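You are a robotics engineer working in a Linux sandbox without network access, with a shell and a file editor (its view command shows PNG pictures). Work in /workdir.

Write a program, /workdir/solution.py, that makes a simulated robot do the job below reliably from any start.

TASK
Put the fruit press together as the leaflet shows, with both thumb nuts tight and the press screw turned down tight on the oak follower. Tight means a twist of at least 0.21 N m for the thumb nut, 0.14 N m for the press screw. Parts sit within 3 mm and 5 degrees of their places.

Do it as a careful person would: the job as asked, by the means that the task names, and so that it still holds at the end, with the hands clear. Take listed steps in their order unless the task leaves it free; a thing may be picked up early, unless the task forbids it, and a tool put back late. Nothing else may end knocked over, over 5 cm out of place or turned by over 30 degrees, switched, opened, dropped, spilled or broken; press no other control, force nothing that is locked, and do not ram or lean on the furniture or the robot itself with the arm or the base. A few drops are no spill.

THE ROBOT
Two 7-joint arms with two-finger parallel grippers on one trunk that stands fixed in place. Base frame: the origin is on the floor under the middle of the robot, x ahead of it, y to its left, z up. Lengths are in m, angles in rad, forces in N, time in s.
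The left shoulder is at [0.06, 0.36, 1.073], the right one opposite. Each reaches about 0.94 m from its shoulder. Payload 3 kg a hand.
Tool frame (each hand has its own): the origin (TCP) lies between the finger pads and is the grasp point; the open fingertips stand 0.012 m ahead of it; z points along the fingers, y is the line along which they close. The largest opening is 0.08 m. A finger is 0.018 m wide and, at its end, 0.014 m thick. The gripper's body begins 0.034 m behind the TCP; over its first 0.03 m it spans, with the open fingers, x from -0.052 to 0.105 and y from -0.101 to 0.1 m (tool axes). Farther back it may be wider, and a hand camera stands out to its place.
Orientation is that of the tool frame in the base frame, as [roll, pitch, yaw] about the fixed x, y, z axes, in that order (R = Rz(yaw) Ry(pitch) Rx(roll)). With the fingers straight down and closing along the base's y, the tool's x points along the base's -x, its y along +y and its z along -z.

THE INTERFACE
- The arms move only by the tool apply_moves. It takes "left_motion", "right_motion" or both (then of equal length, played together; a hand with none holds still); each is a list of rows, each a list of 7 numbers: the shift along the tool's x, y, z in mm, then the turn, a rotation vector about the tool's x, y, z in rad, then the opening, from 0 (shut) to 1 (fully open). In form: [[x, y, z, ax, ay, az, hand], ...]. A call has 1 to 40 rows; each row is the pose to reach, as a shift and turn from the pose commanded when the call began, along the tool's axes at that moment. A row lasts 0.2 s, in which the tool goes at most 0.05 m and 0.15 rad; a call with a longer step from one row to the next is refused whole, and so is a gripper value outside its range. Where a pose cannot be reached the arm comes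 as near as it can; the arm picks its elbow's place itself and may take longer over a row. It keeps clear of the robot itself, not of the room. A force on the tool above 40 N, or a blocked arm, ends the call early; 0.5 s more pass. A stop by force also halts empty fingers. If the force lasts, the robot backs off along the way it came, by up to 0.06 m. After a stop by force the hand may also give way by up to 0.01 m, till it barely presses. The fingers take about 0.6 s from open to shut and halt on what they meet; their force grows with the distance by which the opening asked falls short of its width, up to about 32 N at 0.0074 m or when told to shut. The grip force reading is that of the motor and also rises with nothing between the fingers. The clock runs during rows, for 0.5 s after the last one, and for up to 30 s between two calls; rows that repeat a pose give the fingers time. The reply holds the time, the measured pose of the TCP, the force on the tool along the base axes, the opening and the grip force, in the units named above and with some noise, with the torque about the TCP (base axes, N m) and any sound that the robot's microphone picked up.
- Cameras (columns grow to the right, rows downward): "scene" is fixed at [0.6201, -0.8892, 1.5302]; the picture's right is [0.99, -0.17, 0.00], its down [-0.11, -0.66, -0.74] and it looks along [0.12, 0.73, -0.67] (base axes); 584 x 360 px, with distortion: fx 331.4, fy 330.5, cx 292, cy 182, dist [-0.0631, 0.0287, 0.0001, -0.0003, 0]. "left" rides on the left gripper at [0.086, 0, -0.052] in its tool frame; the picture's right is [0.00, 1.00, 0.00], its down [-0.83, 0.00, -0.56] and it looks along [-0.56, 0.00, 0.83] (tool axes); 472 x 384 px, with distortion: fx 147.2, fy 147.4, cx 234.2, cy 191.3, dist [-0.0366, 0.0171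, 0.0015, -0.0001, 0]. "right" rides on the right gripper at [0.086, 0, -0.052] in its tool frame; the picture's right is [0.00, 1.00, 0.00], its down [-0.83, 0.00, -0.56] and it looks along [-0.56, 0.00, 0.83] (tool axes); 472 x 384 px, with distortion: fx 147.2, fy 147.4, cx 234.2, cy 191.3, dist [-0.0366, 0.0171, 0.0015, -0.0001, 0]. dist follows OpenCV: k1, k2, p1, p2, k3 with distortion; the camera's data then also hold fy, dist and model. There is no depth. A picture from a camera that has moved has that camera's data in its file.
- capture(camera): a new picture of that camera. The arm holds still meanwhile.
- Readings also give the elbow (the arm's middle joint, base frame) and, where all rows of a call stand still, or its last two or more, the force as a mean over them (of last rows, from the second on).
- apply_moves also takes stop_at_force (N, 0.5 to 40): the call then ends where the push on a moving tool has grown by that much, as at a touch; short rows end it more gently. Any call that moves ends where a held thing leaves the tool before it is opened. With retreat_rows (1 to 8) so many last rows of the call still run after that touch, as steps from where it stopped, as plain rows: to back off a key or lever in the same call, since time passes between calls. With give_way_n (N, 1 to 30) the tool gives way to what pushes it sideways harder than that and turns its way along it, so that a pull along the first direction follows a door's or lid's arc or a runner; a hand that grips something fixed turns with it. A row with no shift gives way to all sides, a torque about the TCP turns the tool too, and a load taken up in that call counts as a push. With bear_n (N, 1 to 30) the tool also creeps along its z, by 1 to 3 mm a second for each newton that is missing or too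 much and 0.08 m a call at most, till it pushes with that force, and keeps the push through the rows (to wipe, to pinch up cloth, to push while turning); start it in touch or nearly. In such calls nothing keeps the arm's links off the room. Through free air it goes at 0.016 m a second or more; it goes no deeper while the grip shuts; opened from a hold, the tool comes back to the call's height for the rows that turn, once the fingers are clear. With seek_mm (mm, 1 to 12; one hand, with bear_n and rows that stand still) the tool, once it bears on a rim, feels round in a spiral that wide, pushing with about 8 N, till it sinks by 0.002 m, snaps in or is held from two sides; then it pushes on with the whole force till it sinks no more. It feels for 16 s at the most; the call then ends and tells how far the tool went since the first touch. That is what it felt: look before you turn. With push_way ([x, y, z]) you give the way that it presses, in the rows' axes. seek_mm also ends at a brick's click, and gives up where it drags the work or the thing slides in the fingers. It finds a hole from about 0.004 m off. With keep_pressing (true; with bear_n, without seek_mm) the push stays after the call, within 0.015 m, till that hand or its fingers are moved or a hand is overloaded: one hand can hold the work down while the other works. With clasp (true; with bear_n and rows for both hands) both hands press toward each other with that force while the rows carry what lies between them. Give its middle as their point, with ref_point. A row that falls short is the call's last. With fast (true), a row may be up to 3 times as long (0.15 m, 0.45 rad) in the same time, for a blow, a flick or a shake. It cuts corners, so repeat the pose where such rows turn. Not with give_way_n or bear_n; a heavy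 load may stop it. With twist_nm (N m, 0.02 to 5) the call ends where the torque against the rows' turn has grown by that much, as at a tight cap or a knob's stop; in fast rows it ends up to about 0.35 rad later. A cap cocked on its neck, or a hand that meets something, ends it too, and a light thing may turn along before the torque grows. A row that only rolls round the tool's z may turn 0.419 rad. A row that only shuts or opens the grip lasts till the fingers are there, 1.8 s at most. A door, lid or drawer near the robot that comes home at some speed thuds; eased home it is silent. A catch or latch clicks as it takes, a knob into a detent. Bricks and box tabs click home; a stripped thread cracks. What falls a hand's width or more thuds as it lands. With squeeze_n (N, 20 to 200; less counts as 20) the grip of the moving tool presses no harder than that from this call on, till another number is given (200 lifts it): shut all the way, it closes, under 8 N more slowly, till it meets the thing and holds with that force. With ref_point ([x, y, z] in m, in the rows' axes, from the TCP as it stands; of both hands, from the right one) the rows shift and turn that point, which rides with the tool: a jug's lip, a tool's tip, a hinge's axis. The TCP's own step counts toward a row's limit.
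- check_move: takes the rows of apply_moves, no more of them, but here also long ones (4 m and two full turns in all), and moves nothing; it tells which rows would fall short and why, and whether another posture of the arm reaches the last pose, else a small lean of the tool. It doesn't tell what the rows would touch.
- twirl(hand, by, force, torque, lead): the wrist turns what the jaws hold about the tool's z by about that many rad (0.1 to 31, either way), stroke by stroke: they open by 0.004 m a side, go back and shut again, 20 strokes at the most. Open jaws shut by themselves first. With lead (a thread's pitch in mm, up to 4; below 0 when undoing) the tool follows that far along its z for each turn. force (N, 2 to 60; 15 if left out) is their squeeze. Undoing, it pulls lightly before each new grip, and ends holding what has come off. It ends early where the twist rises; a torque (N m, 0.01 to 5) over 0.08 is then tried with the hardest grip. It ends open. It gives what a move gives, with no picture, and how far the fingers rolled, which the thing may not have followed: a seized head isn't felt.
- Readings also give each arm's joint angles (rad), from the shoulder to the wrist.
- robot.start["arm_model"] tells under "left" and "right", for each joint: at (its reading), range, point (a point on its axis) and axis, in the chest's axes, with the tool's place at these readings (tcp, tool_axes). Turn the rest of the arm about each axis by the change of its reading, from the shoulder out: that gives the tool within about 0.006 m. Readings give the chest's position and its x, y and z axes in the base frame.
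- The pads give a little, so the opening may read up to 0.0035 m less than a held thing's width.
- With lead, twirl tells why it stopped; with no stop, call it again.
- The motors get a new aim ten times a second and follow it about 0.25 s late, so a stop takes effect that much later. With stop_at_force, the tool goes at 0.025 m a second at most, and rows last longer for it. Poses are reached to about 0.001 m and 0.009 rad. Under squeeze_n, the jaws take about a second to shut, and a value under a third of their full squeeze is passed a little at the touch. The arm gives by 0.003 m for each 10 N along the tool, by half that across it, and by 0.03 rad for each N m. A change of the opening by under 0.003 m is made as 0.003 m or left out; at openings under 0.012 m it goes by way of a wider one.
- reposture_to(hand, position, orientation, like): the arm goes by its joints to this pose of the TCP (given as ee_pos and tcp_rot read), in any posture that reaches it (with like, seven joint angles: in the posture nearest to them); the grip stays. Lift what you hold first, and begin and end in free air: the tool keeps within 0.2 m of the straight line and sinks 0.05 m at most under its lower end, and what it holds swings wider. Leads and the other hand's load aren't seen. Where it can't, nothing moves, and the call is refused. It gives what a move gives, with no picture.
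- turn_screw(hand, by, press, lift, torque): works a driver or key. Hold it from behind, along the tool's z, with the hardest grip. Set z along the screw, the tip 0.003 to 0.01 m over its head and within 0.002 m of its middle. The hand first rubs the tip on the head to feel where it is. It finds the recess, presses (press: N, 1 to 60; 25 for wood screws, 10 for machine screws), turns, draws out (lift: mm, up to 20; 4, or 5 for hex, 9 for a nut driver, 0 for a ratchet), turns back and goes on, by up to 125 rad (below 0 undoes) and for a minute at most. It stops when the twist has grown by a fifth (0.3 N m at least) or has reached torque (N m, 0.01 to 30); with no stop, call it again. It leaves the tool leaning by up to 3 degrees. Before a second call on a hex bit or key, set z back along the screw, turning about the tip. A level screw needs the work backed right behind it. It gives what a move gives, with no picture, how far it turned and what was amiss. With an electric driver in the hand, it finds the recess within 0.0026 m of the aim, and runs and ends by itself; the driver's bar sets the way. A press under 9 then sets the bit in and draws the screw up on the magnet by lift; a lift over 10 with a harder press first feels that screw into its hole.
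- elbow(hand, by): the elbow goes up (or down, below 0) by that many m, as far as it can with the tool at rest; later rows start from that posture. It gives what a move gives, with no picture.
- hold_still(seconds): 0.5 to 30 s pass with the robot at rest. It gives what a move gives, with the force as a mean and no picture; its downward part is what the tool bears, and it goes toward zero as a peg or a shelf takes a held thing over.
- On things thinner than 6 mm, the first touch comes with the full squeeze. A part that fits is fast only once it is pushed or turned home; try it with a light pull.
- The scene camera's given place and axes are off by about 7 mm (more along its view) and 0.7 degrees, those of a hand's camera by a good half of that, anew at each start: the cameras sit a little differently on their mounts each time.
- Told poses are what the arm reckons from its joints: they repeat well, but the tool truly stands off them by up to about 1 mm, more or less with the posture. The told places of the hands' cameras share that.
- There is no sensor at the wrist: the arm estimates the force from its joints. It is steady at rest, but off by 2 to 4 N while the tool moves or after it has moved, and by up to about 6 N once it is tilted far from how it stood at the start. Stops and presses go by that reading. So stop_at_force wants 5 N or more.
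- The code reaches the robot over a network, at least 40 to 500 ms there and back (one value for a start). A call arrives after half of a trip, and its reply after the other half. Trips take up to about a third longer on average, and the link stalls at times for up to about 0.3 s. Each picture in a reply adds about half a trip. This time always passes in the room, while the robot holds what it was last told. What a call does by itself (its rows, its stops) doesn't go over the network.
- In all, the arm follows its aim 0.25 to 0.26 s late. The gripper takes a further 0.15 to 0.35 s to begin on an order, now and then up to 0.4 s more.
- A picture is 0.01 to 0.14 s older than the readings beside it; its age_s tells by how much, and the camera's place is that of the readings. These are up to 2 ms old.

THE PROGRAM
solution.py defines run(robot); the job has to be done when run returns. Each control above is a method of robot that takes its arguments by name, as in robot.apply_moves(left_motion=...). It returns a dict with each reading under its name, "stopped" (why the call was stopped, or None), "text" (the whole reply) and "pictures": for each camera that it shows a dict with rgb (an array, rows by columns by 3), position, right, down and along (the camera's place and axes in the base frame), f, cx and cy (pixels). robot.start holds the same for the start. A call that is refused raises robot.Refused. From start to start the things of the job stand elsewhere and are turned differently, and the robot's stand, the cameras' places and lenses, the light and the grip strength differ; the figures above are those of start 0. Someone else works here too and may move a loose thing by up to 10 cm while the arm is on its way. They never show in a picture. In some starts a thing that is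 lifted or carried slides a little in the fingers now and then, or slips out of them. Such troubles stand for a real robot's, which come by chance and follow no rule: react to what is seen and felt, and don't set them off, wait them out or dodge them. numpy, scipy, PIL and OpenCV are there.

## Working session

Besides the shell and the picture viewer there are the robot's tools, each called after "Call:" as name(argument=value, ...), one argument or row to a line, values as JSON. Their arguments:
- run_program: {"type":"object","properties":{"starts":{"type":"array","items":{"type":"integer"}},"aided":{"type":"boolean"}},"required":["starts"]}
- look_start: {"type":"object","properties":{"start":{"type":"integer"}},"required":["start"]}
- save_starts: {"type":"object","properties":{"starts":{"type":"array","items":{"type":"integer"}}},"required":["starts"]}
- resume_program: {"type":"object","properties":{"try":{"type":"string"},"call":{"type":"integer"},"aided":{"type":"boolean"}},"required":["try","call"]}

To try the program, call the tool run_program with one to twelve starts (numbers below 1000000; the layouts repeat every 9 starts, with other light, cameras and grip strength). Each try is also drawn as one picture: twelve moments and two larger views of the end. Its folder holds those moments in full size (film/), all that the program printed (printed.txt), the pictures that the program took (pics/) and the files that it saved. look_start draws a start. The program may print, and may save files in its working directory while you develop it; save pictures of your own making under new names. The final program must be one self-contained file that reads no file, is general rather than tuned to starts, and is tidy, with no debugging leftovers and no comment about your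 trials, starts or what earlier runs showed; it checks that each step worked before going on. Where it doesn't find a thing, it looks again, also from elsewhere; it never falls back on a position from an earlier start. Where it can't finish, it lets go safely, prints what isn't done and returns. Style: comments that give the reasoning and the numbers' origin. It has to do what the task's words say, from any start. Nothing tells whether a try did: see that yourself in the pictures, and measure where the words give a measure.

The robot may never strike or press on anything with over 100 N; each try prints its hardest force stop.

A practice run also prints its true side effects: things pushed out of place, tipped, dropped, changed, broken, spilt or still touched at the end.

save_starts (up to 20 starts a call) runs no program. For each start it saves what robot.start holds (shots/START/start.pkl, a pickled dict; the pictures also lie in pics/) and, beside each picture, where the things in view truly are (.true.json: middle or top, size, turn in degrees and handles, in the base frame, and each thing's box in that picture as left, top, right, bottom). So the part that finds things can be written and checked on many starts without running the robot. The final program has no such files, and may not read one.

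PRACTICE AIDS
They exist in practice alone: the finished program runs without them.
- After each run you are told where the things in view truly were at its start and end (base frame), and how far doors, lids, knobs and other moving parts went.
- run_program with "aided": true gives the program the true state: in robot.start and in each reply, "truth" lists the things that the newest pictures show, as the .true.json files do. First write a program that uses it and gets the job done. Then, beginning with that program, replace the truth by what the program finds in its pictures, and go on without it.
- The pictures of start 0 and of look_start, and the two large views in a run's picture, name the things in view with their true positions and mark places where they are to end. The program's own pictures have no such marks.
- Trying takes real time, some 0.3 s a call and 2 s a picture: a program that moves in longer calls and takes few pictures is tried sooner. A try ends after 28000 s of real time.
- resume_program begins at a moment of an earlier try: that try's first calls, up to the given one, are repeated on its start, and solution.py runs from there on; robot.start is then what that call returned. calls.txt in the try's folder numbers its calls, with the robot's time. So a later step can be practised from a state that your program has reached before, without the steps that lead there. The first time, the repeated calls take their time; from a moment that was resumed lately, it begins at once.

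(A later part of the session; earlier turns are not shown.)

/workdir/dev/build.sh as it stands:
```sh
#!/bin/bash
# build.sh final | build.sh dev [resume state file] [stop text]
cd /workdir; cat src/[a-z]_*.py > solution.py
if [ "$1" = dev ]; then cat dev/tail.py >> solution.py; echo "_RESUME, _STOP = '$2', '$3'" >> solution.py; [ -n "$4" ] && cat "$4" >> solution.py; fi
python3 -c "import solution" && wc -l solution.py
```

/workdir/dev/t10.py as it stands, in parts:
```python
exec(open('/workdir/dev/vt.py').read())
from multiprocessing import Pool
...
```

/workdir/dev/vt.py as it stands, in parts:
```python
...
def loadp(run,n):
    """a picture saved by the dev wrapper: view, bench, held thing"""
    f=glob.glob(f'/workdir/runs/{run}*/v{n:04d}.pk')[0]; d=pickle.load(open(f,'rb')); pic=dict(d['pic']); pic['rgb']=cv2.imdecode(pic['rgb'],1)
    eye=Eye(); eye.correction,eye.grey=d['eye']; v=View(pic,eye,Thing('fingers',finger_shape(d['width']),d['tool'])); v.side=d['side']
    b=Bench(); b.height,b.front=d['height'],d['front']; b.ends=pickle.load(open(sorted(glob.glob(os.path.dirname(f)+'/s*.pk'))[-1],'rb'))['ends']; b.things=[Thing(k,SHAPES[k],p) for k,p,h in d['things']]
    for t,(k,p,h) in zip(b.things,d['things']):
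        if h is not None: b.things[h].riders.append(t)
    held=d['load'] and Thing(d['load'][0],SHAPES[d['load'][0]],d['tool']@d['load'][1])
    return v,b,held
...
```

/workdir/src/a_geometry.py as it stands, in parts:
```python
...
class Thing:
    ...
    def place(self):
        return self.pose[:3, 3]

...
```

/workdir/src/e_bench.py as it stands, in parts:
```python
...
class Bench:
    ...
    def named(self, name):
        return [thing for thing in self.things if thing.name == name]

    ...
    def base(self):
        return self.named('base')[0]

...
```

```bash
cd /workdir; python3 - <<'E'
import sys; sys.path.insert(0,'dev'); from ed import sub
sub('/workdir/dev/vt.py', "    held=d['load'] and", "    if b.ends is None and b.named('base'): b.ends=b.base.place[1]+np.array([-0.65,0.65])\n    held=d['load'] and")
E
export OMP_NUM_THREADS=1; (python3 dev/t10.py . > tmp/t10.out 2>&1 &) ; dev/build.sh dev; sleep 60; cat tmp/t10.out
```

```text
1720 solution.py
10 250 sleeve 0.16 tilt 90 [ 0.628 -0.083  0.738] 3s
9 46 drain disc 0.75 tilt 160 [0.805 0.257 0.754] 3s
10 267 sleeve 0.48 tilt 178 [0.591 0.501 0.787] 3s
9 75 stave 0.21 tilt 80 [ 0.686 -0.244  0.792] 3s
10 282 thumb nut 0.69 tilt 13 [ 0.791 -0.351  0.748] 3s
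9 110 stave 0.56 tilt 90 [ 0.632 -0.067  0.805] 3s
10 296 thumb nut 0.68 tilt 9 [ 0.791 -0.352  0.748] 3s
9 185 stave 0.63 tilt 105 [ 0.702 -0.014  0.79 ] 3s
10 313 press screw 0.50 tilt 10 [0.63  0.521 0.789] 3s
9 232 stave 0.50 tilt 79 [ 0.646 -0.042  0.797] 3s
11 234 sleeve 0.24 tilt 91 [0.582 0.2   0.738] 3s
9 264 stave 0.17 tilt 7 [ 0.687 -0.271  0.799] 3s
9 281 sleeve 0.24 tilt 72 [0.658 0.203 0.76 ] 3s
11 251 sleeve 0.18 tilt 90 [0.585 0.184 0.738] 3s
9 297 thumb nut 0.26 tilt 90 [ 0.625 -0.049  0.864] 3s
11 267 thumb nut 0.25 tilt 89 [0.689 0.064 0.865] 3s
9 314 thumb nut 0.71 tilt 8 [ 0.731 -0.203  0.748] 3s
11 281 thumb nut 0.59 tilt 1 [0.714 0.126 0.946] 3s
9 330 press screw 0.09 tilt 13 [0.836 0.147 0.793] 3s
11 297 press screw 0.48 tilt 70 [0.724 0.181 0.748] 3s
9 345 sleeve 0.43 tilt 94 [0.652 0.231 0.761] 3s
11 314 crossbar 0.68 tilt 156 [ 0.76  -0.192  0.77 ] 3s
9 361 follower 0.46 tilt 151 [ 0.864 -0.23   0.702] 3s
12 210 sleeve 0.17 tilt 152 [0.687 0.004 0.891] 3s
12 227 sleeve 0.59 tilt 179 [ 0.66  -0.232  0.875] 3s
9 383 crossbar 0.14 tilt 138 [ 0.677 -0.128  0.931] 4s
12 242 thumb nut 0.66 tilt 13 [ 0.663 -0.585  0.749] 3s
13 45 drain disc 0.81 tilt 176 [0.68  0.007 0.765] 3s
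12 256 thumb nut 0.44 tilt 12 [0.61  0.054 0.748] 3s
13 91 stave 0.70 tilt 106 [ 0.669 -0.03   0.789] 3s
13 120 stave 0.19 tilt 149 [ 0.677 -0.206  0.807] 3s
12 274 crossbar 0.56 tilt 10 [ 0.685 -0.31   0.772] 4s
13 195 stave 0.54 tilt 93 [ 0.889 -0.026  0.746] 3s
14 239 sleeve 0.27 tilt 170 [0.731 0.05  0.884] 3s
14 256 sleeve 0.15 tilt 98 [ 0.707 -0.076  0.909] 3s
13 209 stave 0.35 tilt 3 [ 0.704 -0.202  0.803] 3s
14 271 thumb nut 0.70 tilt 19 [ 0.721 -0.516  0.748] 3s
13 223 stave 0.54 tilt 88 [ 0.766 -0.202  0.772] 3s
```

Call:
run_program(
  starts=[18,19,20,21,22,23],
)

```text
start 18: the program ran to its end; ended at 1453 s after 399 calls; force stops 0; side effects: none; picture: runs/023_start18/film.png
truly, at the start (base frame, m): press base middle [0.753, -0.043, 0.843], turned -81.0 degrees; pierced drain disc middle [0.91, 0.425, 0.748], turned -96.0 degrees; basket stave middle [0.627, 0.29, 0.8], turned -99.0 degrees; basket stave middle [0.616, 0.228, 0.8], turned -99.0 degrees; basket stave middle [0.678, 0.281, 0.8], turned -99.0 degrees; basket stave middle [0.668, 0.22, 0.8], turned -99.0 degrees; basket stave middle [0.729, 0.273, 0.8], turned -99.0 degrees; basket stave middle [0.719, 0.211, 0.8], turned -99.0 degrees; basket stave middle [0.631, -0.271, 0.8], turned -84.0 degrees; basket stave middle [0.638, -0.333, 0.8], turned -84.0 degrees; basket stave middle [0.683, -0.265, 0.8], turned -84.0 degrees; basket stave middle [0.689, -0.327, 0.8], turned -84.0 degrees; basket stave middle [0.734, -0.26, 0.8], turned -84.0 degrees; black hoop middle [0.88, 0.216, 0.75], turned -91.0 degrees; oak follower middle [0.87, -0.297, 0.799], turned -83.0 degrees; red crossbar middle [0.838, -0.424, 0.753], turned 0.0 degrees
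truly, at the end (base frame, m): press base middle [0.653, -0.032, 0.843], turned -75.0 degrees; basket stave middle [0.73, -0.048, 0.822], turned -108.0 degrees; basket stave middle [0.678, 0.035, 0.823], turned -10.0 degrees; basket stave middle [0.61, -0.062, 0.822], turned -59.0 degrees; basket stave middle [0.641, 0.033, 0.822], turned -157.0 degrees; basket stave middle [0.638, -0.087, 0.822], turned -26.0 degrees; basket stave middle [0.675, -0.094, 0.822], turned 6.0 degrees; basket stave middle [0.73, -0.011, 0.822], turned -75.0 degrees; basket stave middle [0.601, -0.027, 0.822], turned -91.0 degrees; basket stave middle [0.711, 0.02, 0.822], turned -42.0 degrees; basket stave middle [0.709, -0.079, 0.822], turned -141.0 degrees; black hoop middle [0.667, -0.029, 0.868], turned -59.0 degrees; oak follower middle [0.667, -0.028, 0.846], turned -23.0 degrees; red crossbar middle [0.667, -0.029, 0.925], turned 105.0 degrees; spacer sleeve middle [0.699, -0.148, 0.876], turned -112.0 degrees; thumb nut middle [0.635, 0.093, 0.938], turned -24.0 degrees
put in sleeve 1 of 2: the sleeve is no longer where it was
put in sleeve 1 of 2: the sleeve is no longer where it was
put in sleeve 1 of 2: the sleeve is no longer where it was
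put in sleeve 1 of 2: the sleeve is no longer where it was
put in sleeve 1 of 2: the sleeve is no longer where it was
put in sleeve 1 of 2: the sleeve is no longer where it was
tighten press screw 1 of 1: the right hand was stopped on its way: stopped in row 4 (right hand): the held thing left the tool; the commanded pose is now the measured one
tighten press screw 1 of 1: the right hand was stopped on its way: stopped in row 4 (right hand): the held thing left the tool; the commanded pose is now the measured one
calls 399 sim 1452.6 real 2308

start 19: the program ran to its end; ended at 1814 s after 644 calls; force stops 0; side effects: none; picture: runs/023_start19/film.png
truly, at the start (base frame, m): press base middle [0.758, 0.123, 0.843], turned -84.0 degrees; pierced drain disc middle [0.754, 0.598, 0.748], turned -82.0 degrees; basket stave middle [0.567, 0.366, 0.8], turned -59.0 degrees; basket stave middle [0.6, 0.313, 0.8], turned -59.0 degrees; basket stave middle [0.612, 0.393, 0.8], turned -59.0 degrees; basket stave middle [0.644, 0.34, 0.8], turned -59.0 degrees; basket stave middle [0.656, 0.42, 0.8], turned -59.0 degrees; basket stave middle [0.689, 0.367, 0.8], turned -59.0 degrees; basket stave middle [0.696, -0.117, 0.8], turned -74.0 degrees; basket stave middle [0.713, -0.176, 0.8], turned -74.0 degrees; basket stave middle [0.746, -0.102, 0.8], turned -74.0 degrees; basket stave middle [0.763, -0.162, 0.8], turned -74.0 degrees; basket stave middle [0.796, -0.088, 0.8], turned -74.0 degrees; black hoop middle [0.832, 0.402, 0.75], turned -82.0 degrees; oak follower middle [0.912, -0.121, 0.799], turned -79.0 degrees; red crossbar middle [0.882, -0.241, 0.753], turned 5.0 degrees
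truly, at the end (base frame, m): press base middle [0.648, 0.108, 0.843], turned -85.0 degrees; basket stave middle [0.728, 0.114, 0.822], turned -85.0 degrees; basket stave middle [0.623, 0.056, 0.822], turned -36.0 degrees; basket stave middle [0.601, 0.085, 0.822], turned -69.0 degrees; basket stave middle [0.714, 0.149, 0.822], turned -52.0 degrees; basket stave middle [0.721, 0.078, 0.822], turned -118.0 degrees; basket stave middle [0.695, 0.052, 0.822], turned -151.0 degrees; basket stave middle [0.658, 0.043, 0.822], turned 177.0 degrees; black hoop middle [0.662, 0.109, 0.867], turned -140.0 degrees; oak follower middle [0.662, 0.109, 0.847], turned -29.0 degrees; red crossbar middle [0.661, 0.109, 0.925], turned 95.0 degrees; spacer sleeve middle [0.651, 0.234, 0.876], turned -122.0 degrees; spacer sleeve middle [0.672, -0.016, 0.876], turned -137.0 degrees; thumb nut middle [0.673, -0.015, 0.938], turned 171.0 degrees; thumb nut middle [0.652, 0.234, 0.938], turned -127.0 degrees; press screw middle [0.661, 0.109, 0.956], turned -49.0 degrees
put in drain disc 1 of 1: the drain disc slipped out of the fingers
put in sleeve 2 of 2: the sleeve slipped out of the fingers
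put in crossbar 1 of 1: the crossbar had to be brought nearer first
put in thumb nut 2 of 2: the thumb nut slipped out of the fingers
put in thumb nut 2 of 2: the thumb nut does not go in
tighten thumb nut 2 of 2: the thumb nut is not tight on its seat
calls 644 sim 1814.3 real 2776

start 20: the program ran to its end; ended at 1273 s after 377 calls; force stops 0; side effects: none; picture: runs/023_start20/film.png
truly, at the start (base frame, m): press base middle [0.804, 0.026, 0.843], turned -98.0 degrees; pierced drain disc middle [0.839, 0.467, 0.748], turned -77.0 degrees; basket stave middle [0.615, 0.343, 0.8], turned -107.0 degrees; basket stave middle [0.598, 0.283, 0.8], turned -107.0 degrees; basket stave middle [0.665, 0.328, 0.8], turned -107.0 degrees; basket stave middle [0.648, 0.269, 0.8], turned -107.0 degrees; basket stave middle [0.715, 0.313, 0.8], turned -107.0 degrees; basket stave middle [0.697, 0.254, 0.8], turned -107.0 degrees; basket stave middle [0.657, -0.208, 0.8], turned -85.0 degrees; basket stave middle [0.662, -0.27, 0.8], turned -85.0 degrees; basket stave middle [0.709, -0.204, 0.8], turned -85.0 degrees; basket stave middle [0.714, -0.266, 0.8], turned -85.0 degrees; basket stave middle [0.761, -0.2, 0.8], turned -85.0 degrees; black hoop middle [0.857, 0.306, 0.75], turned -86.0 degrees; oak follower middle [0.91, -0.221, 0.799], turned -94.0 degrees; red crossbar middle [0.878, -0.343, 0.753], turned 9.0 degrees
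truly, at the end (base frame, m): press base middle [0.665, 0.011, 0.843], turned -106.0 degrees; basket stave middle [0.723, -0.043, 0.822], turned -139.0 degrees; basket stave middle [0.613, 0.007, 0.822], turned -90.0 degrees; basket stave middle [0.722, 0.057, 0.822], turned -40.0 degrees; basket stave middle [0.652, -0.053, 0.822], turned -24.0 degrees; basket stave middle [0.624, -0.029, 0.822], turned -57.0 degrees; basket stave middle [0.688, 0.072, 0.822], turned -8.0 degrees; basket stave middle [0.689, -0.058, 0.822], turned -171.0 degrees; basket stave middle [0.743, -0.011, 0.822], turned -106.0 degrees; basket stave middle [0.651, 0.067, 0.822], turned -155.0 degrees; basket stave middle [0.742, 0.026, 0.822], turned -73.0 degrees; black hoop middle [0.68, 0.006, 0.867], turned -84.0 degrees; oak follower middle [0.679, 0.006, 0.847], turned -6.0 degrees; red crossbar middle [0.68, 0.007, 0.925], turned -106.0 degrees; spacer sleeve middle [0.644, -0.113, 0.876], turned -160.0 degrees; thumb nut middle [0.644, -0.113, 0.938], turned -114.0 degrees
put in thumb nut 1 of 2: the thumb nut slipped out of the fingers
tighten thumb nut 2 of 2: the right hand was stopped on its way: stopped in row 4 (right hand): the held thing left the tool; the commanded pose is now the measured one
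put in press screw 1 of 1: the press screw is no longer where it was
put in press screw 1 of 1: the press screw is no longer where it was
put in press screw 1 of 1: the press screw is no longer where it was
put in press screw 1 of 1: the press screw is no longer where it was
put in press screw 1 of 1: the press screw is no longer where it was
put in press screw 1 of 1: the press screw is no longer where it was
put in press screw 1 of 1: the press screw is no longer where it was
put in press screw 1 of 1: the press screw is no longer where it was
Stopped: eight attempts have failed. Not done: put in press screw 1 of 1
calls 377 sim 1273.2 real 1981

start 21: the program ran to its end; ended at 2284 s after 424 calls; force stops 0; side effects: none; picture: runs/023_start21/film.png
truly, at the start (base frame, m): press base middle [0.814, -0.13, 0.843], turned -95.0 degrees; pierced drain disc middle [0.942, 0.291, 0.748], turned -99.0 degrees; basket stave middle [0.664, 0.158, 0.8], turned -97.0 degrees; basket stave middle [0.657, 0.096, 0.8], turned -97.0 degrees; basket stave middle [0.715, 0.152, 0.8], turned -97.0 degrees; basket stave middle [0.708, 0.09, 0.8], turned -97.0 degrees; basket stave middle [0.767, 0.146, 0.8], turned -97.0 degrees; basket stave middle [0.76, 0.084, 0.8], turned -97.0 degrees; basket stave middle [0.62, -0.374, 0.8], turned -100.0 degrees; basket stave middle [0.609, -0.435, 0.8], turned -100.0 degrees; basket stave middle [0.671, -0.383, 0.8], turned -100.0 degrees; basket stave middle [0.66, -0.444, 0.8], turned -100.0 degrees; basket stave middle [0.722, -0.393, 0.8], turned -100.0 degrees; black hoop middle [0.897, 0.11, 0.75], turned -97.0 degrees; oak follower middle [0.867, -0.418, 0.799], turned -96.0 degrees; red crossbar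 middle [0.698, -0.532, 0.753], turned -7.0 degrees
truly, at the end (base frame, m): press base middle [0.653, -0.107, 0.843], turned -93.0 degrees; basket stave middle [0.603, -0.123, 0.822], turned -76.0 degrees; basket stave middle [0.655, -0.172, 0.822], turned -11.0 degrees; basket stave middle [0.622, -0.155, 0.822], turned -44.0 degrees; basket stave middle [0.661, -0.042, 0.822], turned 6.0 degrees; basket stave middle [0.698, -0.049, 0.822], turned -27.0 degrees; basket stave middle [0.627, -0.056, 0.822], turned 38.0 degrees; basket stave middle [0.721, -0.146, 0.822], turned -126.0 degrees; basket stave middle [0.733, -0.111, 0.822], turned -93.0 degrees; basket stave middle [0.692, -0.169, 0.822], turned -158.0 degrees; basket stave middle [0.605, -0.086, 0.822], turned -109.0 degrees; basket stave middle [0.724, -0.075, 0.822], turned -59.0 degrees; black hoop middle [0.667, -0.108, 0.867], turned -115.0 degrees; oak follower middle [0.668, -0.108, 0.847], turned -52.0 degrees; red crossbar middle [0.668, -0.108, 0.925], turned 87.0 degrees; spacer sleeve middle [0.674, 0.017, 0.876], turned -145.0 degrees
put in drain disc 1 of 1: the drain disc had to be brought nearer first
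tighten thumb nut 1 of 2: the thumb nut is not tight on its seat
tighten thumb nut 1 of 2: the thumb nut is not tight on its seat
tighten thumb nut 1 of 2: the thumb nut is not tight on its seat
tighten thumb nut 1 of 2: the thumb nut is not tight on its seat
tighten thumb nut 1 of 2: the thumb nut is not tight on its seat
tighten press screw 1 of 1: the right hand was stopped on its way: stopped in row 4 (right hand): the held thing left the tool; the commanded pose is now the measured one
calls 424 sim 2284.1 real 4012

start 22: the program ran to its end; ended at 1363 s after 360 calls; force stops 0; side effects: none; picture: runs/023_start22/film.png
truly, at the start (base frame, m): press base middle [0.765, 0.012, 0.843], turned -79.0 degrees; pierced drain disc middle [0.848, 0.515, 0.748], turned -107.0 degrees; basket stave middle [0.611, 0.319, 0.8], turned -82.0 degrees; basket stave middle [0.62, 0.258, 0.8], turned -82.0 degrees; basket stave middle [0.662, 0.327, 0.8], turned -82.0 degrees; basket stave middle [0.671, 0.265, 0.8], turned -82.0 degrees; basket stave middle [0.714, 0.334, 0.8], turned -82.0 degrees; basket stave middle [0.723, 0.273, 0.8], turned -82.0 degrees; basket stave middle [0.652, -0.208, 0.8], turned -83.0 degrees; basket stave middle [0.659, -0.27, 0.8], turned -83.0 degrees; basket stave middle [0.704, -0.202, 0.8], turned -83.0 degrees; basket stave middle [0.711, -0.264, 0.8], turned -83.0 degrees; basket stave middle [0.755, -0.196, 0.8], turned -83.0 degrees; black hoop middle [0.873, 0.304, 0.75], turned -95.0 degrees; oak follower middle [0.86, -0.211, 0.799], turned -83.0 degrees; red crossbar middle [0.772, -0.336, 0.753], turned 8.0 degrees
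truly, at the end (base frame, m): press base middle [0.663, 0.003, 0.843], turned -78.0 degrees; basket stave middle [0.619, -0.025, 0.822], turned -60.0 degrees; basket stave middle [0.683, -0.058, 0.823], turned 4.0 degrees; basket stave middle [0.742, 0.02, 0.822], turned -78.0 degrees; basket stave middle [0.645, -0.051, 0.822], turned -28.0 degrees; basket stave middle [0.739, -0.017, 0.822], turned -110.0 degrees; basket stave middle [0.692, 0.071, 0.822], turned -12.0 degrees; basket stave middle [0.717, -0.047, 0.822], turned -143.0 degrees; basket stave middle [0.611, 0.011, 0.822], turned -94.0 degrees; basket stave middle [0.724, 0.053, 0.822], turned -45.0 degrees; basket stave middle [0.654, 0.068, 0.822], turned -159.0 degrees; black hoop middle [0.677, 0.007, 0.868], turned -114.0 degrees; oak follower middle [0.677, 0.007, 0.847], turned -26.0 degrees; red crossbar middle [0.678, 0.007, 0.925], turned 102.0 degrees; spacer sleeve middle [0.651, 0.129, 0.876], turned -131.0 degrees; spacer sleeve middle [0.704, -0.116, 0.876], turned -114.0 degrees
calls 360 sim 1362.4 real 2048

start 23: the program ran to its end; ended at 1292 s after 384 calls; force stops 0; side effects: none; picture: runs/023_start23/film.png
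truly, at the start (base frame, m): press base middle [0.779, -0.075, 0.843], turned -103.0 degrees; pierced drain disc middle [0.908, 0.369, 0.748], turned -105.0 degrees; basket stave middle [0.633, 0.207, 0.8], turned -83.0 degrees; basket stave middle [0.64, 0.146, 0.8], turned -83.0 degrees; basket stave middle [0.684, 0.213, 0.8], turned -83.0 degrees; basket stave middle [0.692, 0.152, 0.8], turned -83.0 degrees; basket stave middle [0.736, 0.219, 0.8], turned -83.0 degrees; basket stave middle [0.743, 0.158, 0.8], turned -83.0 degrees; basket stave middle [0.635, -0.312, 0.8], turned -96.0 degrees; basket stave middle [0.628, -0.374, 0.8], turned -96.0 degrees; basket stave middle [0.686, -0.318, 0.8], turned -96.0 degrees; basket stave middle [0.679, -0.38, 0.8], turned -96.0 degrees; basket stave middle [0.738, -0.324, 0.8], turned -96.0 degrees; black hoop middle [0.883, 0.201, 0.75], turned -88.0 degrees; oak follower middle [0.913, -0.334, 0.799], turned -92.0 degrees; red crossbar middle [0.798, -0.454, 0.753], turned -3.0 degrees
truly, at the end (base frame, m): press base middle [0.668, -0.066, 0.843], turned -107.0 degrees; basket stave middle [0.655, -0.13, 0.822], turned -25.0 degrees; basket stave middle [0.745, -0.051, 0.822], turned -74.0 degrees; basket stave middle [0.626, -0.106, 0.822], turned -58.0 degrees; basket stave middle [0.655, -0.01, 0.822], turned 24.0 degrees; basket stave middle [0.616, -0.07, 0.822], turned -90.0 degrees; basket stave middle [0.692, -0.004, 0.822], turned -9.0 degrees; basket stave middle [0.725, -0.12, 0.822], turned -139.0 degrees; basket stave middle [0.627, -0.034, 0.822], turned -123.0 degrees; basket stave middle [0.744, -0.088, 0.823], turned -107.0 degrees; basket stave middle [0.692, -0.135, 0.822], turned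 -172.0 degrees; black hoop middle [0.681, -0.07, 0.868], turned -59.0 degrees; oak follower middle [0.681, -0.07, 0.847], turned -46.0 degrees; red crossbar middle [0.682, -0.069, 0.925], turned 73.0 degrees; spacer sleeve middle [0.647, -0.189, 0.876], turned -114.0 degrees; spacer sleeve middle [0.718, 0.05, 0.876], turned -144.0 degrees
tighten thumb nut 2 of 2: the right hand was stopped on its way: stopped in row 4 (right hand): the held thing left the tool; the commanded pose is now the measured one
calls 384 sim 1292.4 real 1936
```

View /workdir/tmp/a.png

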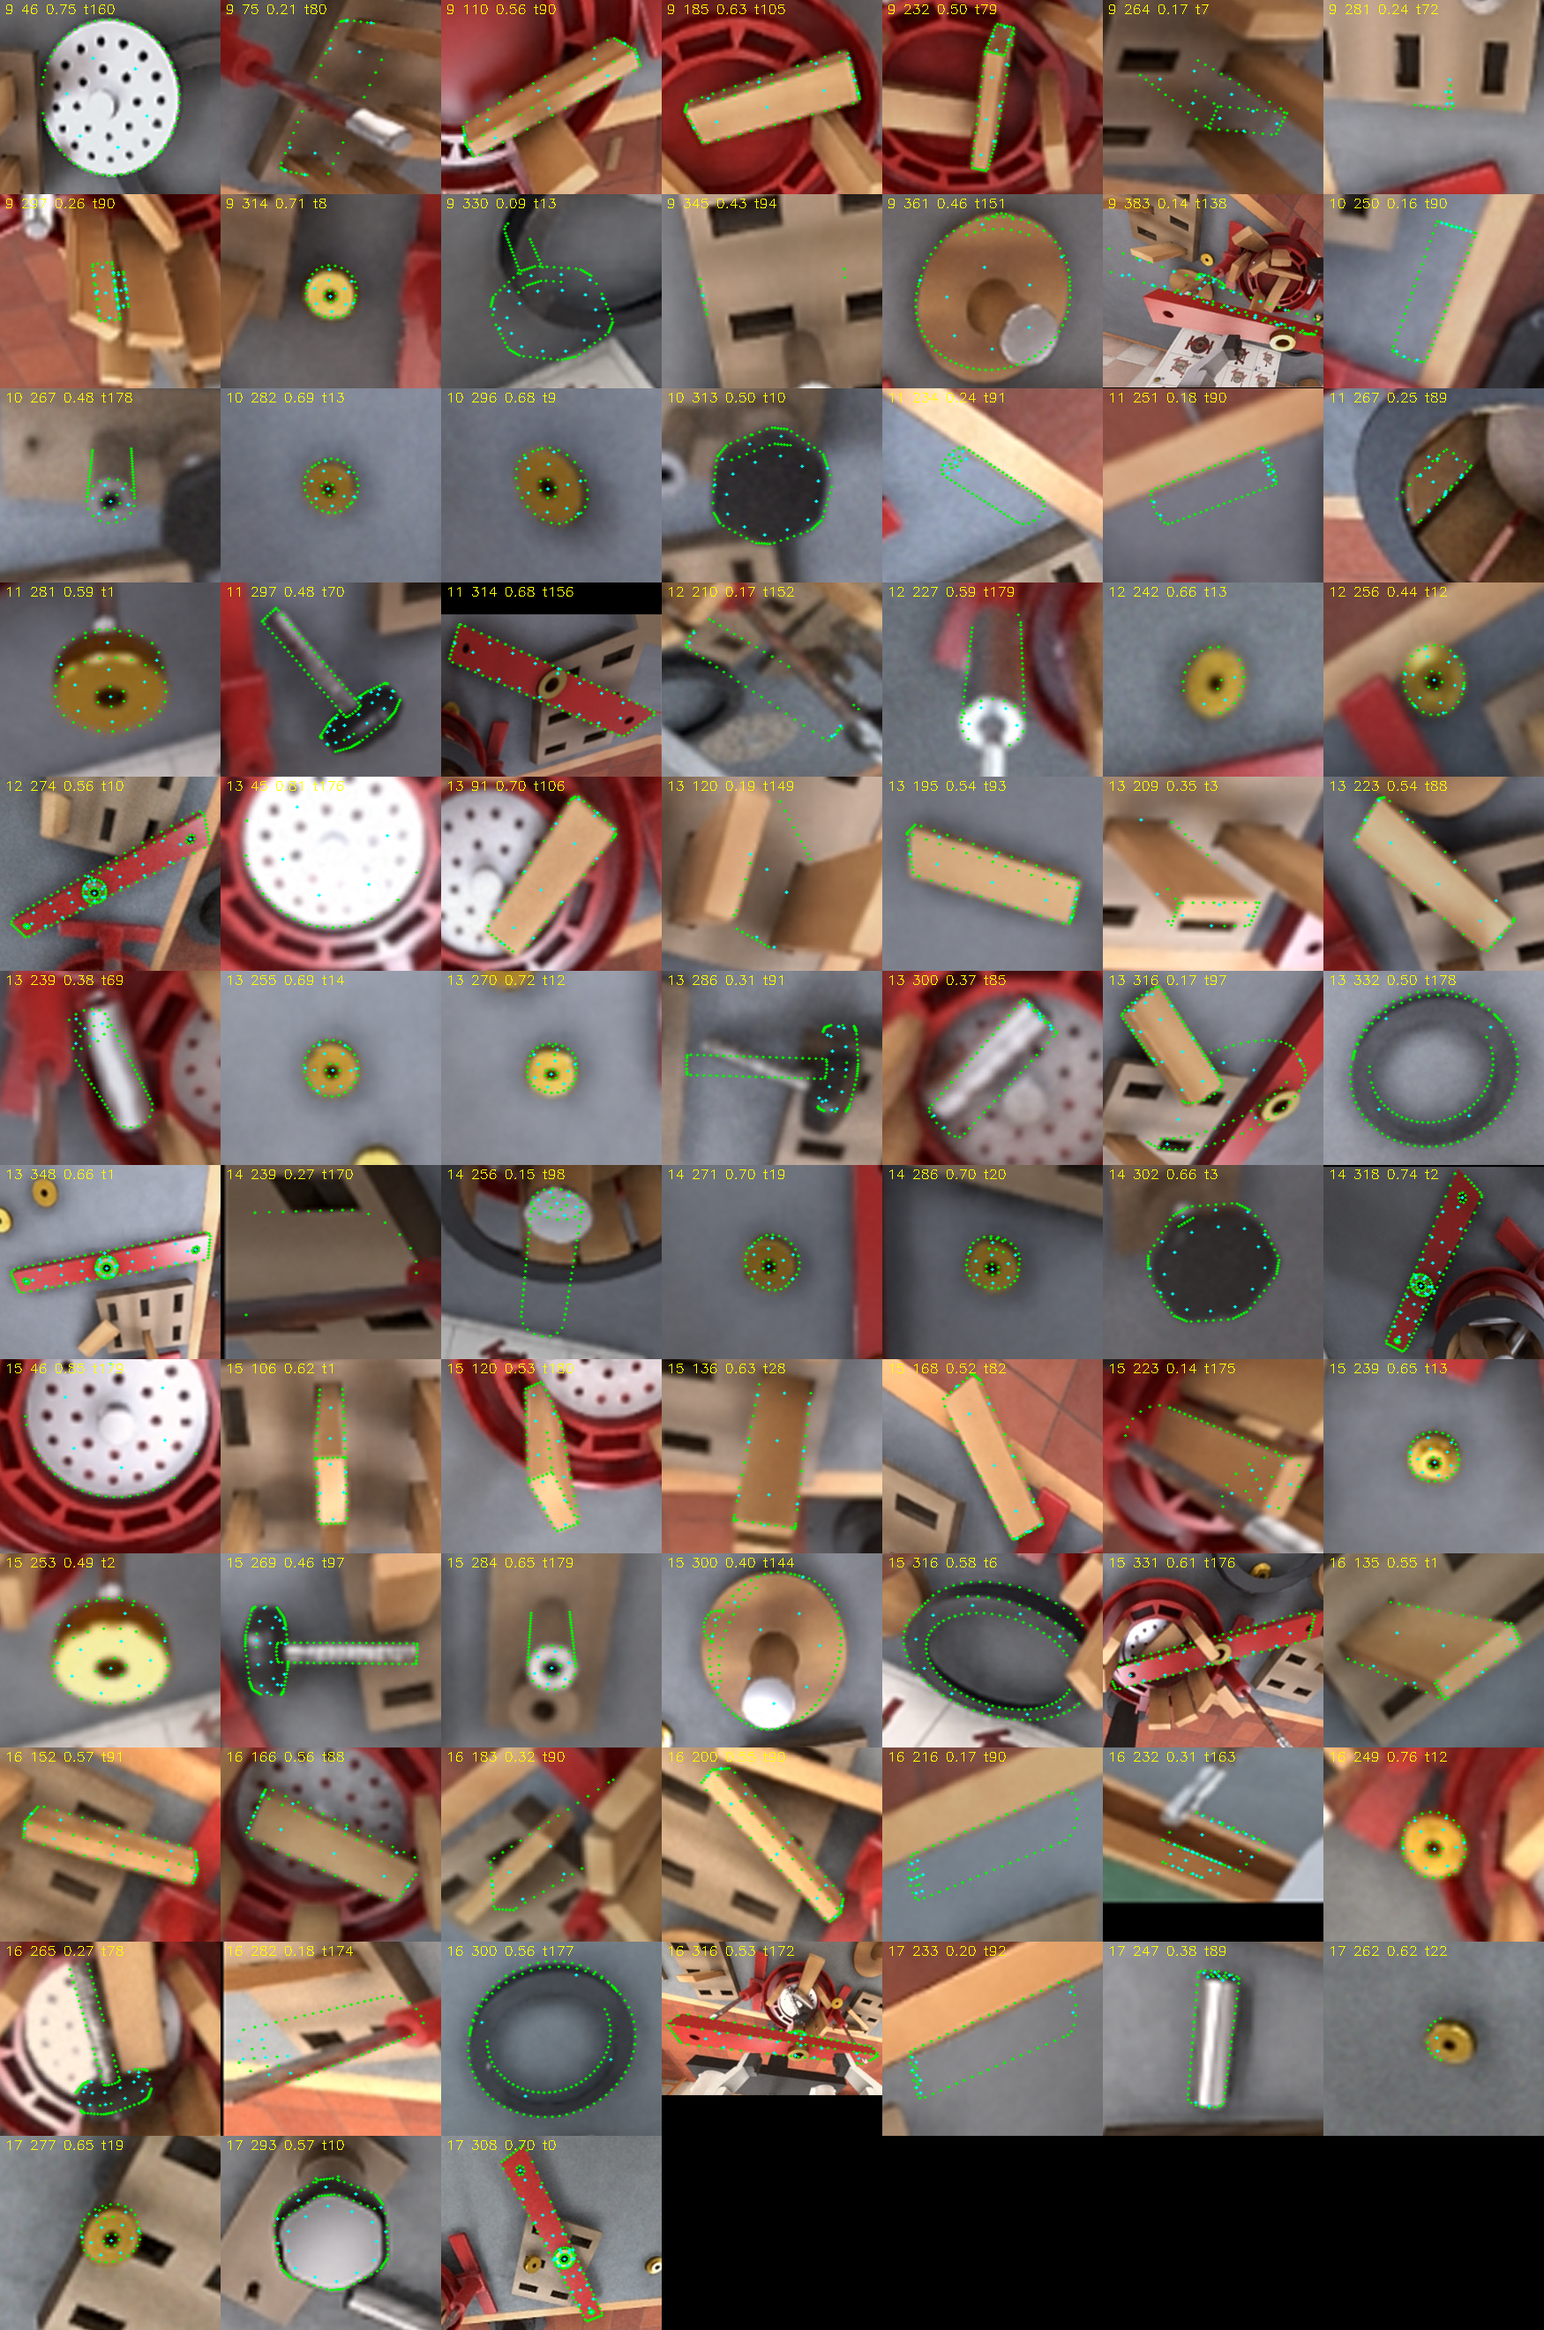

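```bash
cd /workdir; awk '/===== tighten thumb nut 1/,/===== put in press screw/' runs/023_start21/log.txt | grep -E "twirl|touch|=====|!!!" | cut -c1-200; echo; for s in 18 22 23; do grep -E "twirl|touch|===== tigh|!!!" runs/023_start$s/log.txt | cut -c1-190; echo; done
```

```text
[306 750] ===== tighten thumb nut 1 of 2
[312 832]    twirl l 0  [0.6738, 0.0175, 0.9508] [-0.6, -1.7, 0.7] 0.0456 0.2  {'fingers rolled': 18.5, 'strokes': 7}
[313 900]    twirl l 0  [0.6743, 0.0168, 0.9486] [0.0, -0.7, -0.5] 0.0452 0.0  {'fingers rolled': 15.708, 'strokes': 6}
[314 971]    twirl l 0  [0.6737, 0.0176, 0.9479] [-1.1, -2.2, 0.3] 0.046 0.1 the twist at the wrist rose to the torque asked for {'fingers rolled': 6.126, 'strokes': 8}
[315 978]    twirl l 0  [0.6741, 0.0175, 0.9481] [0.6, -2.3, 0.7] 0.0448 0.1  {'fingers rolled': 0.995, 'strokes': 1}
[316 992]    twirl l 0  [0.6742, 0.0177, 0.948] [-0.5, -1.0, 0.8] 0.0448 0.1 the twist at the wrist rose to the torque asked for {'fingers rolled': 0.017, 'strokes': 2}
[317 1008]    twirl l 0  [0.6744, 0.0173, 0.948] [-0.9, -1.9, -0.8] 0.0448 0.0  {'fingers rolled': 0.995, 'strokes': 2}
[319 1017] touch [0.674  0.0165 0.9464] -0.4
[319 1017] !!!!! Mishap the thumb nut is not tight on its seat
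[319 1017] ===== tighten thumb nut 1 of 2
[324 1049]    twirl l 0  [0.6744, 0.0175, 0.9463] [-1.5, -1.3, 0.6] 0.0448 0.0 the twist at the wrist rose to the torque asked for {'fingers rolled': 1.065, 'strokes': 4}
[325 1057]    twirl l 0  [0.674, 0.0171, 0.9466] [-0.4, -1.0, -0.3] 0.0448 0.1  {'fingers rolled': 0.995, 'strokes': 1}
[326 1070]    twirl l 0  [0.6742, 0.017, 0.9464] [-0.4, -1.4, -0.2] 0.0448 0.1 the twist at the wrist rose to the torque asked for {'fingers rolled': 0.017, 'strokes': 2}
[327 1086]    twirl l 0  [0.674, 0.0171, 0.9468] [-0.4, -1.1, -0.3] 0.0448 0.0  {'fingers rolled': 0.995, 'strokes': 2}
[328 1099]    twirl l 0  [0.6735, 0.0174, 0.9467] [0.5, -2.0, 0.7] 0.0448 0.1 the twist at the wrist rose to the torque asked for {'fingers rolled': 0.017, 'strokes': 2}
[329 1115]    twirl l 0  [0.6746, 0.0172, 0.9473] [-0.9, -1.0, -0.7] 0.0448 0.0  {'fingers rolled': 0.995, 'strokes': 2}
[330 1152]    twirl l 0  [0.6739, 0.0177, 0.9473] [0.7, -2.1, -0.1] 0.0448 0.1 the twist at the wrist rose to the torque asked for {'fingers rolled': 2.042, 'strokes': 4}
[331 1160]    twirl l 0  [0.674, 0.0173, 0.9476] [0.7, -2.2, 0.4] 0.0448 0.0  {'fingers rolled': 0.995, 'strokes': 1}
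[333 1168] touch [0.6739 0.0171 0.9464] -0.7
[333 1168] !!!!! Mishap the thumb nut is not tight on its seat
[333 1168] ===== tighten thumb nut 1 of 2
[338 1225]    twirl l 0  [0.6736, 0.0165, 0.9469] [-0.5, -1.0, 0.0] 0.0448 0.1 the twist at the wrist rose to the torque asked for {'fingers rolled': 3.264, 'strokes': 7}
[339 1233]    twirl l 0  [0.6734, 0.0173, 0.947] [0.6, -2.0, 0.4] 0.0448 0.2  {'fingers rolled': 0.995, 'strokes': 1}
[340 1258]    twirl l 0  [0.6738, 0.0173, 0.9467] [-1.9, -2.2, 0.7] 0.0448 0.0 the twist at the wrist rose to the torque asked for {'fingers rolled': 1.1, 'strokes': 3}
[341 1265]    twirl l 0  [0.674, 0.0174, 0.9469] [0.3, -2.0, 0.6] 0.0448 0.0  {'fingers rolled': 0.995, 'strokes': 1}
[342 1332]    twirl l 0  [0.6733, 0.0182, 0.9484] [-0.2, -1.1, 0.6] 0.0448 0.1  {'fingers rolled': 11.519, 'strokes': 7}
[343 1354]    twirl l 0  [0.6734, 0.0181, 0.9485] [0.3, -3.2, 0.5] 0.0448 0.1 the twist at the wrist rose to the torque asked for {'fingers rolled': 0.035, 'strokes': 2}
[344 1362]    twirl l 0  [0.6742, 0.0176, 0.9488] [0.0, -0.9, 0.1] 0.0448 0.0  {'fingers rolled': 0.995, 'strokes': 1}
[346 1370] touch [0.6738 0.0173 0.9464] -0.5
[346 1370] !!!!! Mishap the thumb nut is not tight on its seat
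[346 1370] ===== tighten thumb nut 1 of 2
[351 1442]    twirl l 0  [0.6737, 0.0173, 0.9474] [-0.2, -1.7, 0.0] 0.046 0.0  {'fingers rolled': 6.964, 'strokes': 8}
[352 1510]    twirl l 0  [0.6736, 0.017, 0.9474] [-1.1, -0.8, 0.4] 0.0448 0.1  {'fingers rolled': 9.372, 'strokes': 8}
[353 1523]    twirl l 0  [0.6735, 0.0169, 0.9473] [0.1, -1.1, 0.3] 0.0448 0.0 the twist at the wrist rose to the torque asked for {'fingers rolled': 0.035, 'strokes': 2}
[354 1539]    twirl l 0  [0.6731, 0.0174, 0.9479] [0.0, -1.3, 0.4] 0.0448 0.1  {'fingers rolled': 0.995, 'strokes': 2}
[355 1553]    twirl l 0  [0.6735, 0.0174, 0.9477] [-0.9, -1.0, -0.3] 0.0448 0.1 the twist at the wrist rose to the torque asked for {'fingers rolled': 0.017, 'strokes': 2}
[356 1559]    twirl l 0  [0.6737, 0.0176, 0.9469] [-0.6, -1.5, 0.5] 0.0448 0.0  {'fingers rolled': 0.995, 'strokes': 1}
[359 1571] touch [0.6737 0.017  0.9464] -0.6
[359 1571] !!!!! Mishap the thumb nut is not tight on its seat
[359 1571] ===== tighten thumb nut 1 of 2
[364 1605]    twirl l 0  [0.6737, 0.0172, 0.9473] [-0.5, -1.5, 0.5] 0.0456 0.1 the twist at the wrist rose to the torque asked for {'fingers rolled': 2.845, 'strokes': 4}
[365 1623]    twirl l 0  [0.6732, 0.0167, 0.9474] [-0.9, -1.1, -0.3] 0.0448 0.1  {'fingers rolled': 0.995, 'strokes': 3}
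[366 1636]    twirl l 0  [0.6731, 0.0166, 0.9474] [-1.5, -1.9, 0.2] 0.0448 0.1 the twist at the wrist rose to the torque asked for {'fingers rolled': 0.035, 'strokes': 2}
[367 1644]    twirl l 0  [0.6732, 0.0174, 0.9476] [-1.2, -2.1, -0.2] 0.0448 0.1  {'fingers rolled': 0.995, 'strokes': 1}
[368 1657]    twirl l 0  [0.6732, 0.0174, 0.9476] [-0.6, -0.7, 0.0] 0.0448 0.1 the twist at the wrist rose to the torque asked for {'fingers rolled': 0.017, 'strokes': 2}
[369 1665]    twirl l 0  [0.6735, 0.0175, 0.9479] [-1.0, -0.4, -0.8] 0.0448 0.0  {'fingers rolled': 0.995, 'strokes': 1}
[370 1729]    twirl l 0  [0.6735, 0.0177, 0.9481] [-0.3, -2.4, 0.5] 0.0441 0.1  {'fingers rolled': 9.425, 'strokes': 7}
[373 1741] touch [0.6735 0.0171 0.9464] -0.6
[373 1741] !!!!! Mishap the thumb nut is not tight on its seat
[373 1741] ===== tighten thumb nut 1 of 2
[378 1814]    twirl l 0  [0.6737, 0.0172, 0.9466] [-1.0, -1.4, -0.5] 0.0456 0.0  {'fingers rolled': 12.601, 'strokes': 7}
[379 1837]    twirl l 0  [0.6737, 0.0174, 0.9465] [-0.7, -2.4, 1.5] 0.0448 0.0 the twist at the wrist rose to the torque asked for {'fingers rolled': 0.017, 'strokes': 2}
[380 1850]    twirl l 0  [0.6736, 0.0175, 0.9466] [-1.2, -1.7, -0.1] 0.0448 0.0 the twist at the wrist rose to the torque asked for {'fingers rolled': 0.017, 'strokes': 2}
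[382 1857] touch [0.6736 0.0173 0.9464] -0.7
[382 1857] ===== tighten thumb nut 2 of 2
[388 1938]    twirl r 0  [0.6614, -0.2325, 0.9508] [2.9, -1.1, -1.2] 0.0452 0.0  {'fingers rolled': 18.326, 'strokes': 7}
[389 2006]    twirl r 0  [0.6616, -0.2326, 0.9482] [1.0, -1.9, -1.2] 0.0452 0.0  {'fingers rolled': 15.708, 'strokes': 6}
[390 2044]    twirl r 0  [0.6613, -0.2332, 0.9476] [0.8, -0.7, -0.5] 0.0456 0.1 the twist at the wrist rose to the torque asked for {'fingers rolled': 4.084, 'strokes': 4}
[391 2058]    twirl r 0  [0.6613, -0.233, 0.9475] [0.7, -1.3, -2.7] 0.0448 0.1 the twist at the wrist rose to the torque asked for {'fingers rolled': 0.017, 'strokes': 2}
[393 2065] touch [ 0.6618 -0.2323  0.9464] 0.1
[393 2065] ===== put in press screw 1 of 1

[222 528] touch [0.6324 0.0319 0.878 ] 0.8
[225 542] touch [ 0.6319 -0.0876  0.878 ] 0.1
[227 552] touch [ 0.7357 -0.0282  0.878 ] 0.2
[241 587] !!!!! Mishap the sleeve is no longer where it was
[245 595] !!!!! Mishap the sleeve is no longer where it was
[249 603] !!!!! Mishap the sleeve is no longer where it was
[253 610] !!!!! Mishap the sleeve is no longer where it was
[257 618] !!!!! Mishap the sleeve is no longer where it was
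[261 626] !!!!! Mishap the sleeve is no longer where it was
[339 791] ===== tighten thumb nut 1 of 2
[345 872]    twirl l 0  [0.635, 0.0932, 0.9506] [-0.8, 0.7, -1.1] 0.0447 0.1  {'fingers rolled': 18.675, 'strokes': 7}
[346 938]    twirl l 0  [0.6351, 0.0927, 0.948] [0.4, 0.1, 0.0] 0.0447 0.1  {'fingers rolled': 15.708, 'strokes': 6}
[347 974]    twirl l 0  [0.6351, 0.0926, 0.947] [-0.1, 0.9, -0.2] 0.0447 0.0 the twist at the wrist rose to the torque asked for {'fingers rolled': 3.63, 'strokes': 4}
[348 987]    twirl l 0  [0.6352, 0.0924, 0.9469] [-0.4, 1.5, -0.6] 0.0447 0.0 the twist at the wrist rose to the torque asked for {'fingers rolled': 0.017, 'strokes': 2}
[350 994] touch [0.635  0.0913 0.946 ] 0.3
[350 994] ===== tighten thumb nut 2 of 2
[356 1074]    twirl r 0  [0.6991, -0.1487, 0.9502] [0.7, 0.2, -1.6] 0.0447 0.1  {'fingers rolled': 18.326, 'strokes': 7}
[357 1140]    twirl r 0  [0.6986, -0.1496, 0.9477] [0.2, -0.5, -2.9] 0.0447 0.1  {'fingers rolled': 15.708, 'strokes': 6}
[358 1177]    twirl r 0  [0.6989, -0.1489, 0.947] [1.2, 0.3, -2.3] 0.0447 0.0 the twist at the wrist rose to the torque asked for {'fingers rolled': 3.648, 'strokes': 4}
[359 1190]    twirl r 0  [0.699, -0.1489, 0.9471] [2.0, -1.8, -2.9] 0.0447 0.0 the twist at the wrist rose to the torque asked for {'fingers rolled': 0.017, 'strokes': 2}
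[361 1197] touch [ 0.6983 -0.1495  0.946 ] 0.3
[373 1225] ===== tighten press screw 1 of 1
[379 1307]    twirl r 0  [0.6668, -0.029, 1.0038] [0.0, 0.1, -1.7] 0.0664 0.2  {'fingers rolled': 18.326, 'strokes': 7}
[380 1356]    twirl r 0  [0.667, -0.0294, 1.0002] [0.8, -0.4, -2.5] 0.0666 0.0 the twist at the wrist rose to the torque asked for {'fingers rolled': 6.789, 'strokes': 5}
[381 1370]    twirl r 0  [0.6672, -0.0298, 1.0002] [0.7, 1.4, -3.4] 0.0657 0.1 the twist at the wrist rose to the torque asked for {'fingers rolled': 0.017, 'strokes': 2}
[382 1372] !!!!! Mishap the right hand was stopped on its way: stopped in row 4 (right hand): the held thing left the tool; the commanded pose is now the measured one
[382 1372] ===== tighten press screw 1 of 1
[387 1391]    twirl r 0  [0.6672, -0.0282, 0.9986] [0.5, -0.7, -2.9] 0.0664 0.0 the twist at the wrist rose to the torque asked for {'fingers rolled': 0.035, 'strokes': 2}
[388 1404]    twirl r 0  [0.6673, -0.0282, 0.9994] [-0.9, 0.4, -2.9] 0.0666 0.1 the twist at the wrist rose to the torque asked for {'fingers rolled': 0.017, 'strokes': 2}
[389 1406] !!!!! Mishap the right hand was stopped on its way: stopped in row 4 (right hand): the held thing left the tool; the commanded pose is now the measured one
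[389 1406] ===== tighten press screw 1 of 1
[394 1425]    twirl r 0  [0.6674, -0.0283, 0.9986] [0.7, 1.2, -1.5] 0.0669 0.2 the twist at the wrist rose to the torque asked for {'fingers rolled': 0.017, 'strokes': 2}
[395 1438]    twirl r 0  [0.6675, -0.0283, 0.999] [0.0, 0.5, -3.6] 0.0658 0.1 the twist at the wrist rose to the torque asked for {'fingers rolled': 0.035, 'strokes': 2}
[397 1447] touch [ 0.6665 -0.0283  1.0055] 0.6

[221 551] touch [0.698  0.0728 0.8782] 0.2
[224 567] touch [ 0.6098 -0.0078  0.8782] 0.2
[226 576] touch [ 0.7237 -0.044   0.8782] 0.7
[317 787] ===== tighten thumb nut 1 of 2
[322 864]    twirl r 0  [0.7031, -0.116, 0.9517] [1.4, 0.1, 1.0] 0.0446 0.0  {'fingers rolled': 18.5, 'strokes': 7}
[323 929]    twirl r 0  [0.7033, -0.1159, 0.9488] [1.2, 0.1, 0.2] 0.0446 0.1  {'fingers rolled': 15.708, 'strokes': 6}
[324 966]    twirl r 0  [0.7031, -0.1159, 0.9483] [1.2, -1.5, -0.1] 0.0446 0.2 the twist at the wrist rose to the torque asked for {'fingers rolled': 3.648, 'strokes': 4}
[325 979]    twirl r 0  [0.703, -0.1156, 0.9485] [1.7, -1.9, 0.6] 0.0446 0.1 the twist at the wrist rose to the torque asked for {'fingers rolled': 0.017, 'strokes': 2}
[327 987] touch [ 0.7029 -0.1154  0.9462] 0.2
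[327 987] ===== tighten thumb nut 2 of 2
[333 1069]    twirl l 0  [0.6509, 0.1283, 0.9506] [0.5, 0.7, 0.7] 0.0456 0.0  {'fingers rolled': 18.85, 'strokes': 7}
[334 1135]    twirl l 0  [0.6506, 0.1289, 0.9476] [0.2, -0.8, 0.5] 0.0446 0.1  {'fingers rolled': 15.708, 'strokes': 6}
[335 1171]    twirl l 0  [0.6507, 0.1287, 0.9466] [-0.5, 1.2, -0.1] 0.0446 0.0 the twist at the wrist rose to the torque asked for {'fingers rolled': 3.211, 'strokes': 4}
[336 1185]    twirl l 0  [0.6507, 0.1292, 0.9466] [0.3, 0.0, 0.1] 0.0446 0.0 the twist at the wrist rose to the torque asked for {'fingers rolled': 0.017, 'strokes': 2}
[338 1192] touch [0.6506 0.129  0.9462] 0.0
[349 1217] ===== tighten press screw 1 of 1
[354 1294]    twirl l 0  [0.6777, 0.0073, 1.0047] [0.3, 0.4, 0.5] 0.0671 0.0  {'fingers rolled': 19.024, 'strokes': 7}
[355 1332]    twirl l 0  [0.6774, 0.0075, 1.0001] [0.2, -0.8, -0.3] 0.0669 0.1 the twist at the wrist rose to the torque asked for {'fingers rolled': 5.445, 'strokes': 4}
[356 1346]    twirl l 0  [0.6774, 0.0075, 1.0002] [0.4, 0.4, 0.1] 0.0659 0.1 the twist at the wrist rose to the torque asked for {'fingers rolled': 0.035, 'strokes': 2}
[358 1356] touch [0.677  0.0071 1.0057] 0.5

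[219 458] touch [ 0.6492 -0.0088  0.8783] -0.2
[221 467] touch [ 0.6464 -0.1283  0.8783] -0.2
[223 476] touch [ 0.7513 -0.0709  0.8783] -0.8
[331 676] ===== tighten thumb nut 1 of 2
[337 755]    twirl l 0  [0.7179, 0.0503, 0.9505] [-0.7, 0.9, -1.1] 0.0445 0.0  {'fingers rolled': 18.5, 'strokes': 7}
[338 821]    twirl l 0  [0.7183, 0.0497, 0.9491] [-0.6, 0.0, -0.2] 0.0445 0.1  {'fingers rolled': 15.708, 'strokes': 6}
[339 858]    twirl l 0  [0.7183, 0.0503, 0.9478] [-0.5, 1.3, 0.2] 0.0445 0.1 the twist at the wrist rose to the torque asked for {'fingers rolled': 3.648, 'strokes': 4}
[340 870]    twirl l 0  [0.7182, 0.0502, 0.9478] [-0.5, -0.6, -1.2] 0.0445 0.0 the twist at the wrist rose to the torque asked for {'fingers rolled': 0.017, 'strokes': 2}
[342 877] touch [0.7176 0.0502 0.9463] 0.0
[342 877] ===== tighten thumb nut 2 of 2
[348 959]    twirl r 0  [0.6466, -0.1902, 0.9498] [-0.8, -0.2, 0.7] 0.0451 0.1  {'fingers rolled': 18.151, 'strokes': 7}
[349 1025]    twirl r 0  [0.6465, -0.1906, 0.9469] [-1.3, 0.4, 1.3] 0.0451 0.0  {'fingers rolled': 15.708, 'strokes': 6}
[350 1064]    twirl r 0  [0.6465, -0.1912, 0.9461] [-0.5, 0.1, 1.1] 0.0456 0.1 the twist at the wrist rose to the torque asked for {'fingers rolled': 4.102, 'strokes': 4}
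[351 1076]    twirl r 0  [0.6465, -0.1912, 0.9461] [0.1, -0.6, 1.7] 0.0445 0.0 the twist at the wrist rose to the torque asked for {'fingers rolled': 0.017, 'strokes': 2}
[352 1078] !!!!! Mishap the right hand was stopped on its way: stopped in row 4 (right hand): the held thing left the tool; the commanded pose is now the measured one
[352 1078] ===== tighten thumb nut 2 of 2
[357 1096]    twirl r 0  [0.647, -0.1901, 0.9459] [-0.7, -0.3, 1.0] 0.0445 0.0 the twist at the wrist rose to the torque asked for {'fingers rolled': 0.035, 'strokes': 2}
[358 1109]    twirl r 0  [0.6471, -0.19, 0.9459] [0.0, 0.0, 1.7] 0.0445 0.1 the twist at the wrist rose to the torque asked for {'fingers rolled': 0.017, 'strokes': 2}
[360 1115] touch [ 0.6468 -0.1902  0.9463] -0.3
[372 1138] ===== tighten press screw 1 of 1
[378 1216]    twirl r 0  [0.6822, -0.0704, 1.0056] [-0.3, 0.6, 1.1] 0.0664 0.1  {'fingers rolled': 17.802, 'strokes': 7}
[379 1267]    twirl r 0  [0.6821, -0.0701, 1.0019] [0.2, 1.0, 0.3] 0.0664 0.1 the twist at the wrist rose to the torque asked for {'fingers rolled': 7.243, 'strokes': 5}
[380 1280]    twirl r 0  [0.6823, -0.069, 1.0019] [-1.1, 0.5, 1.1] 0.0643 0.1 the twist at the wrist rose to the torque asked for {'fingers rolled': 0.017, 'strokes': 2}
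[382 1288] touch [ 0.6821 -0.0704  1.0058] 0.2
```

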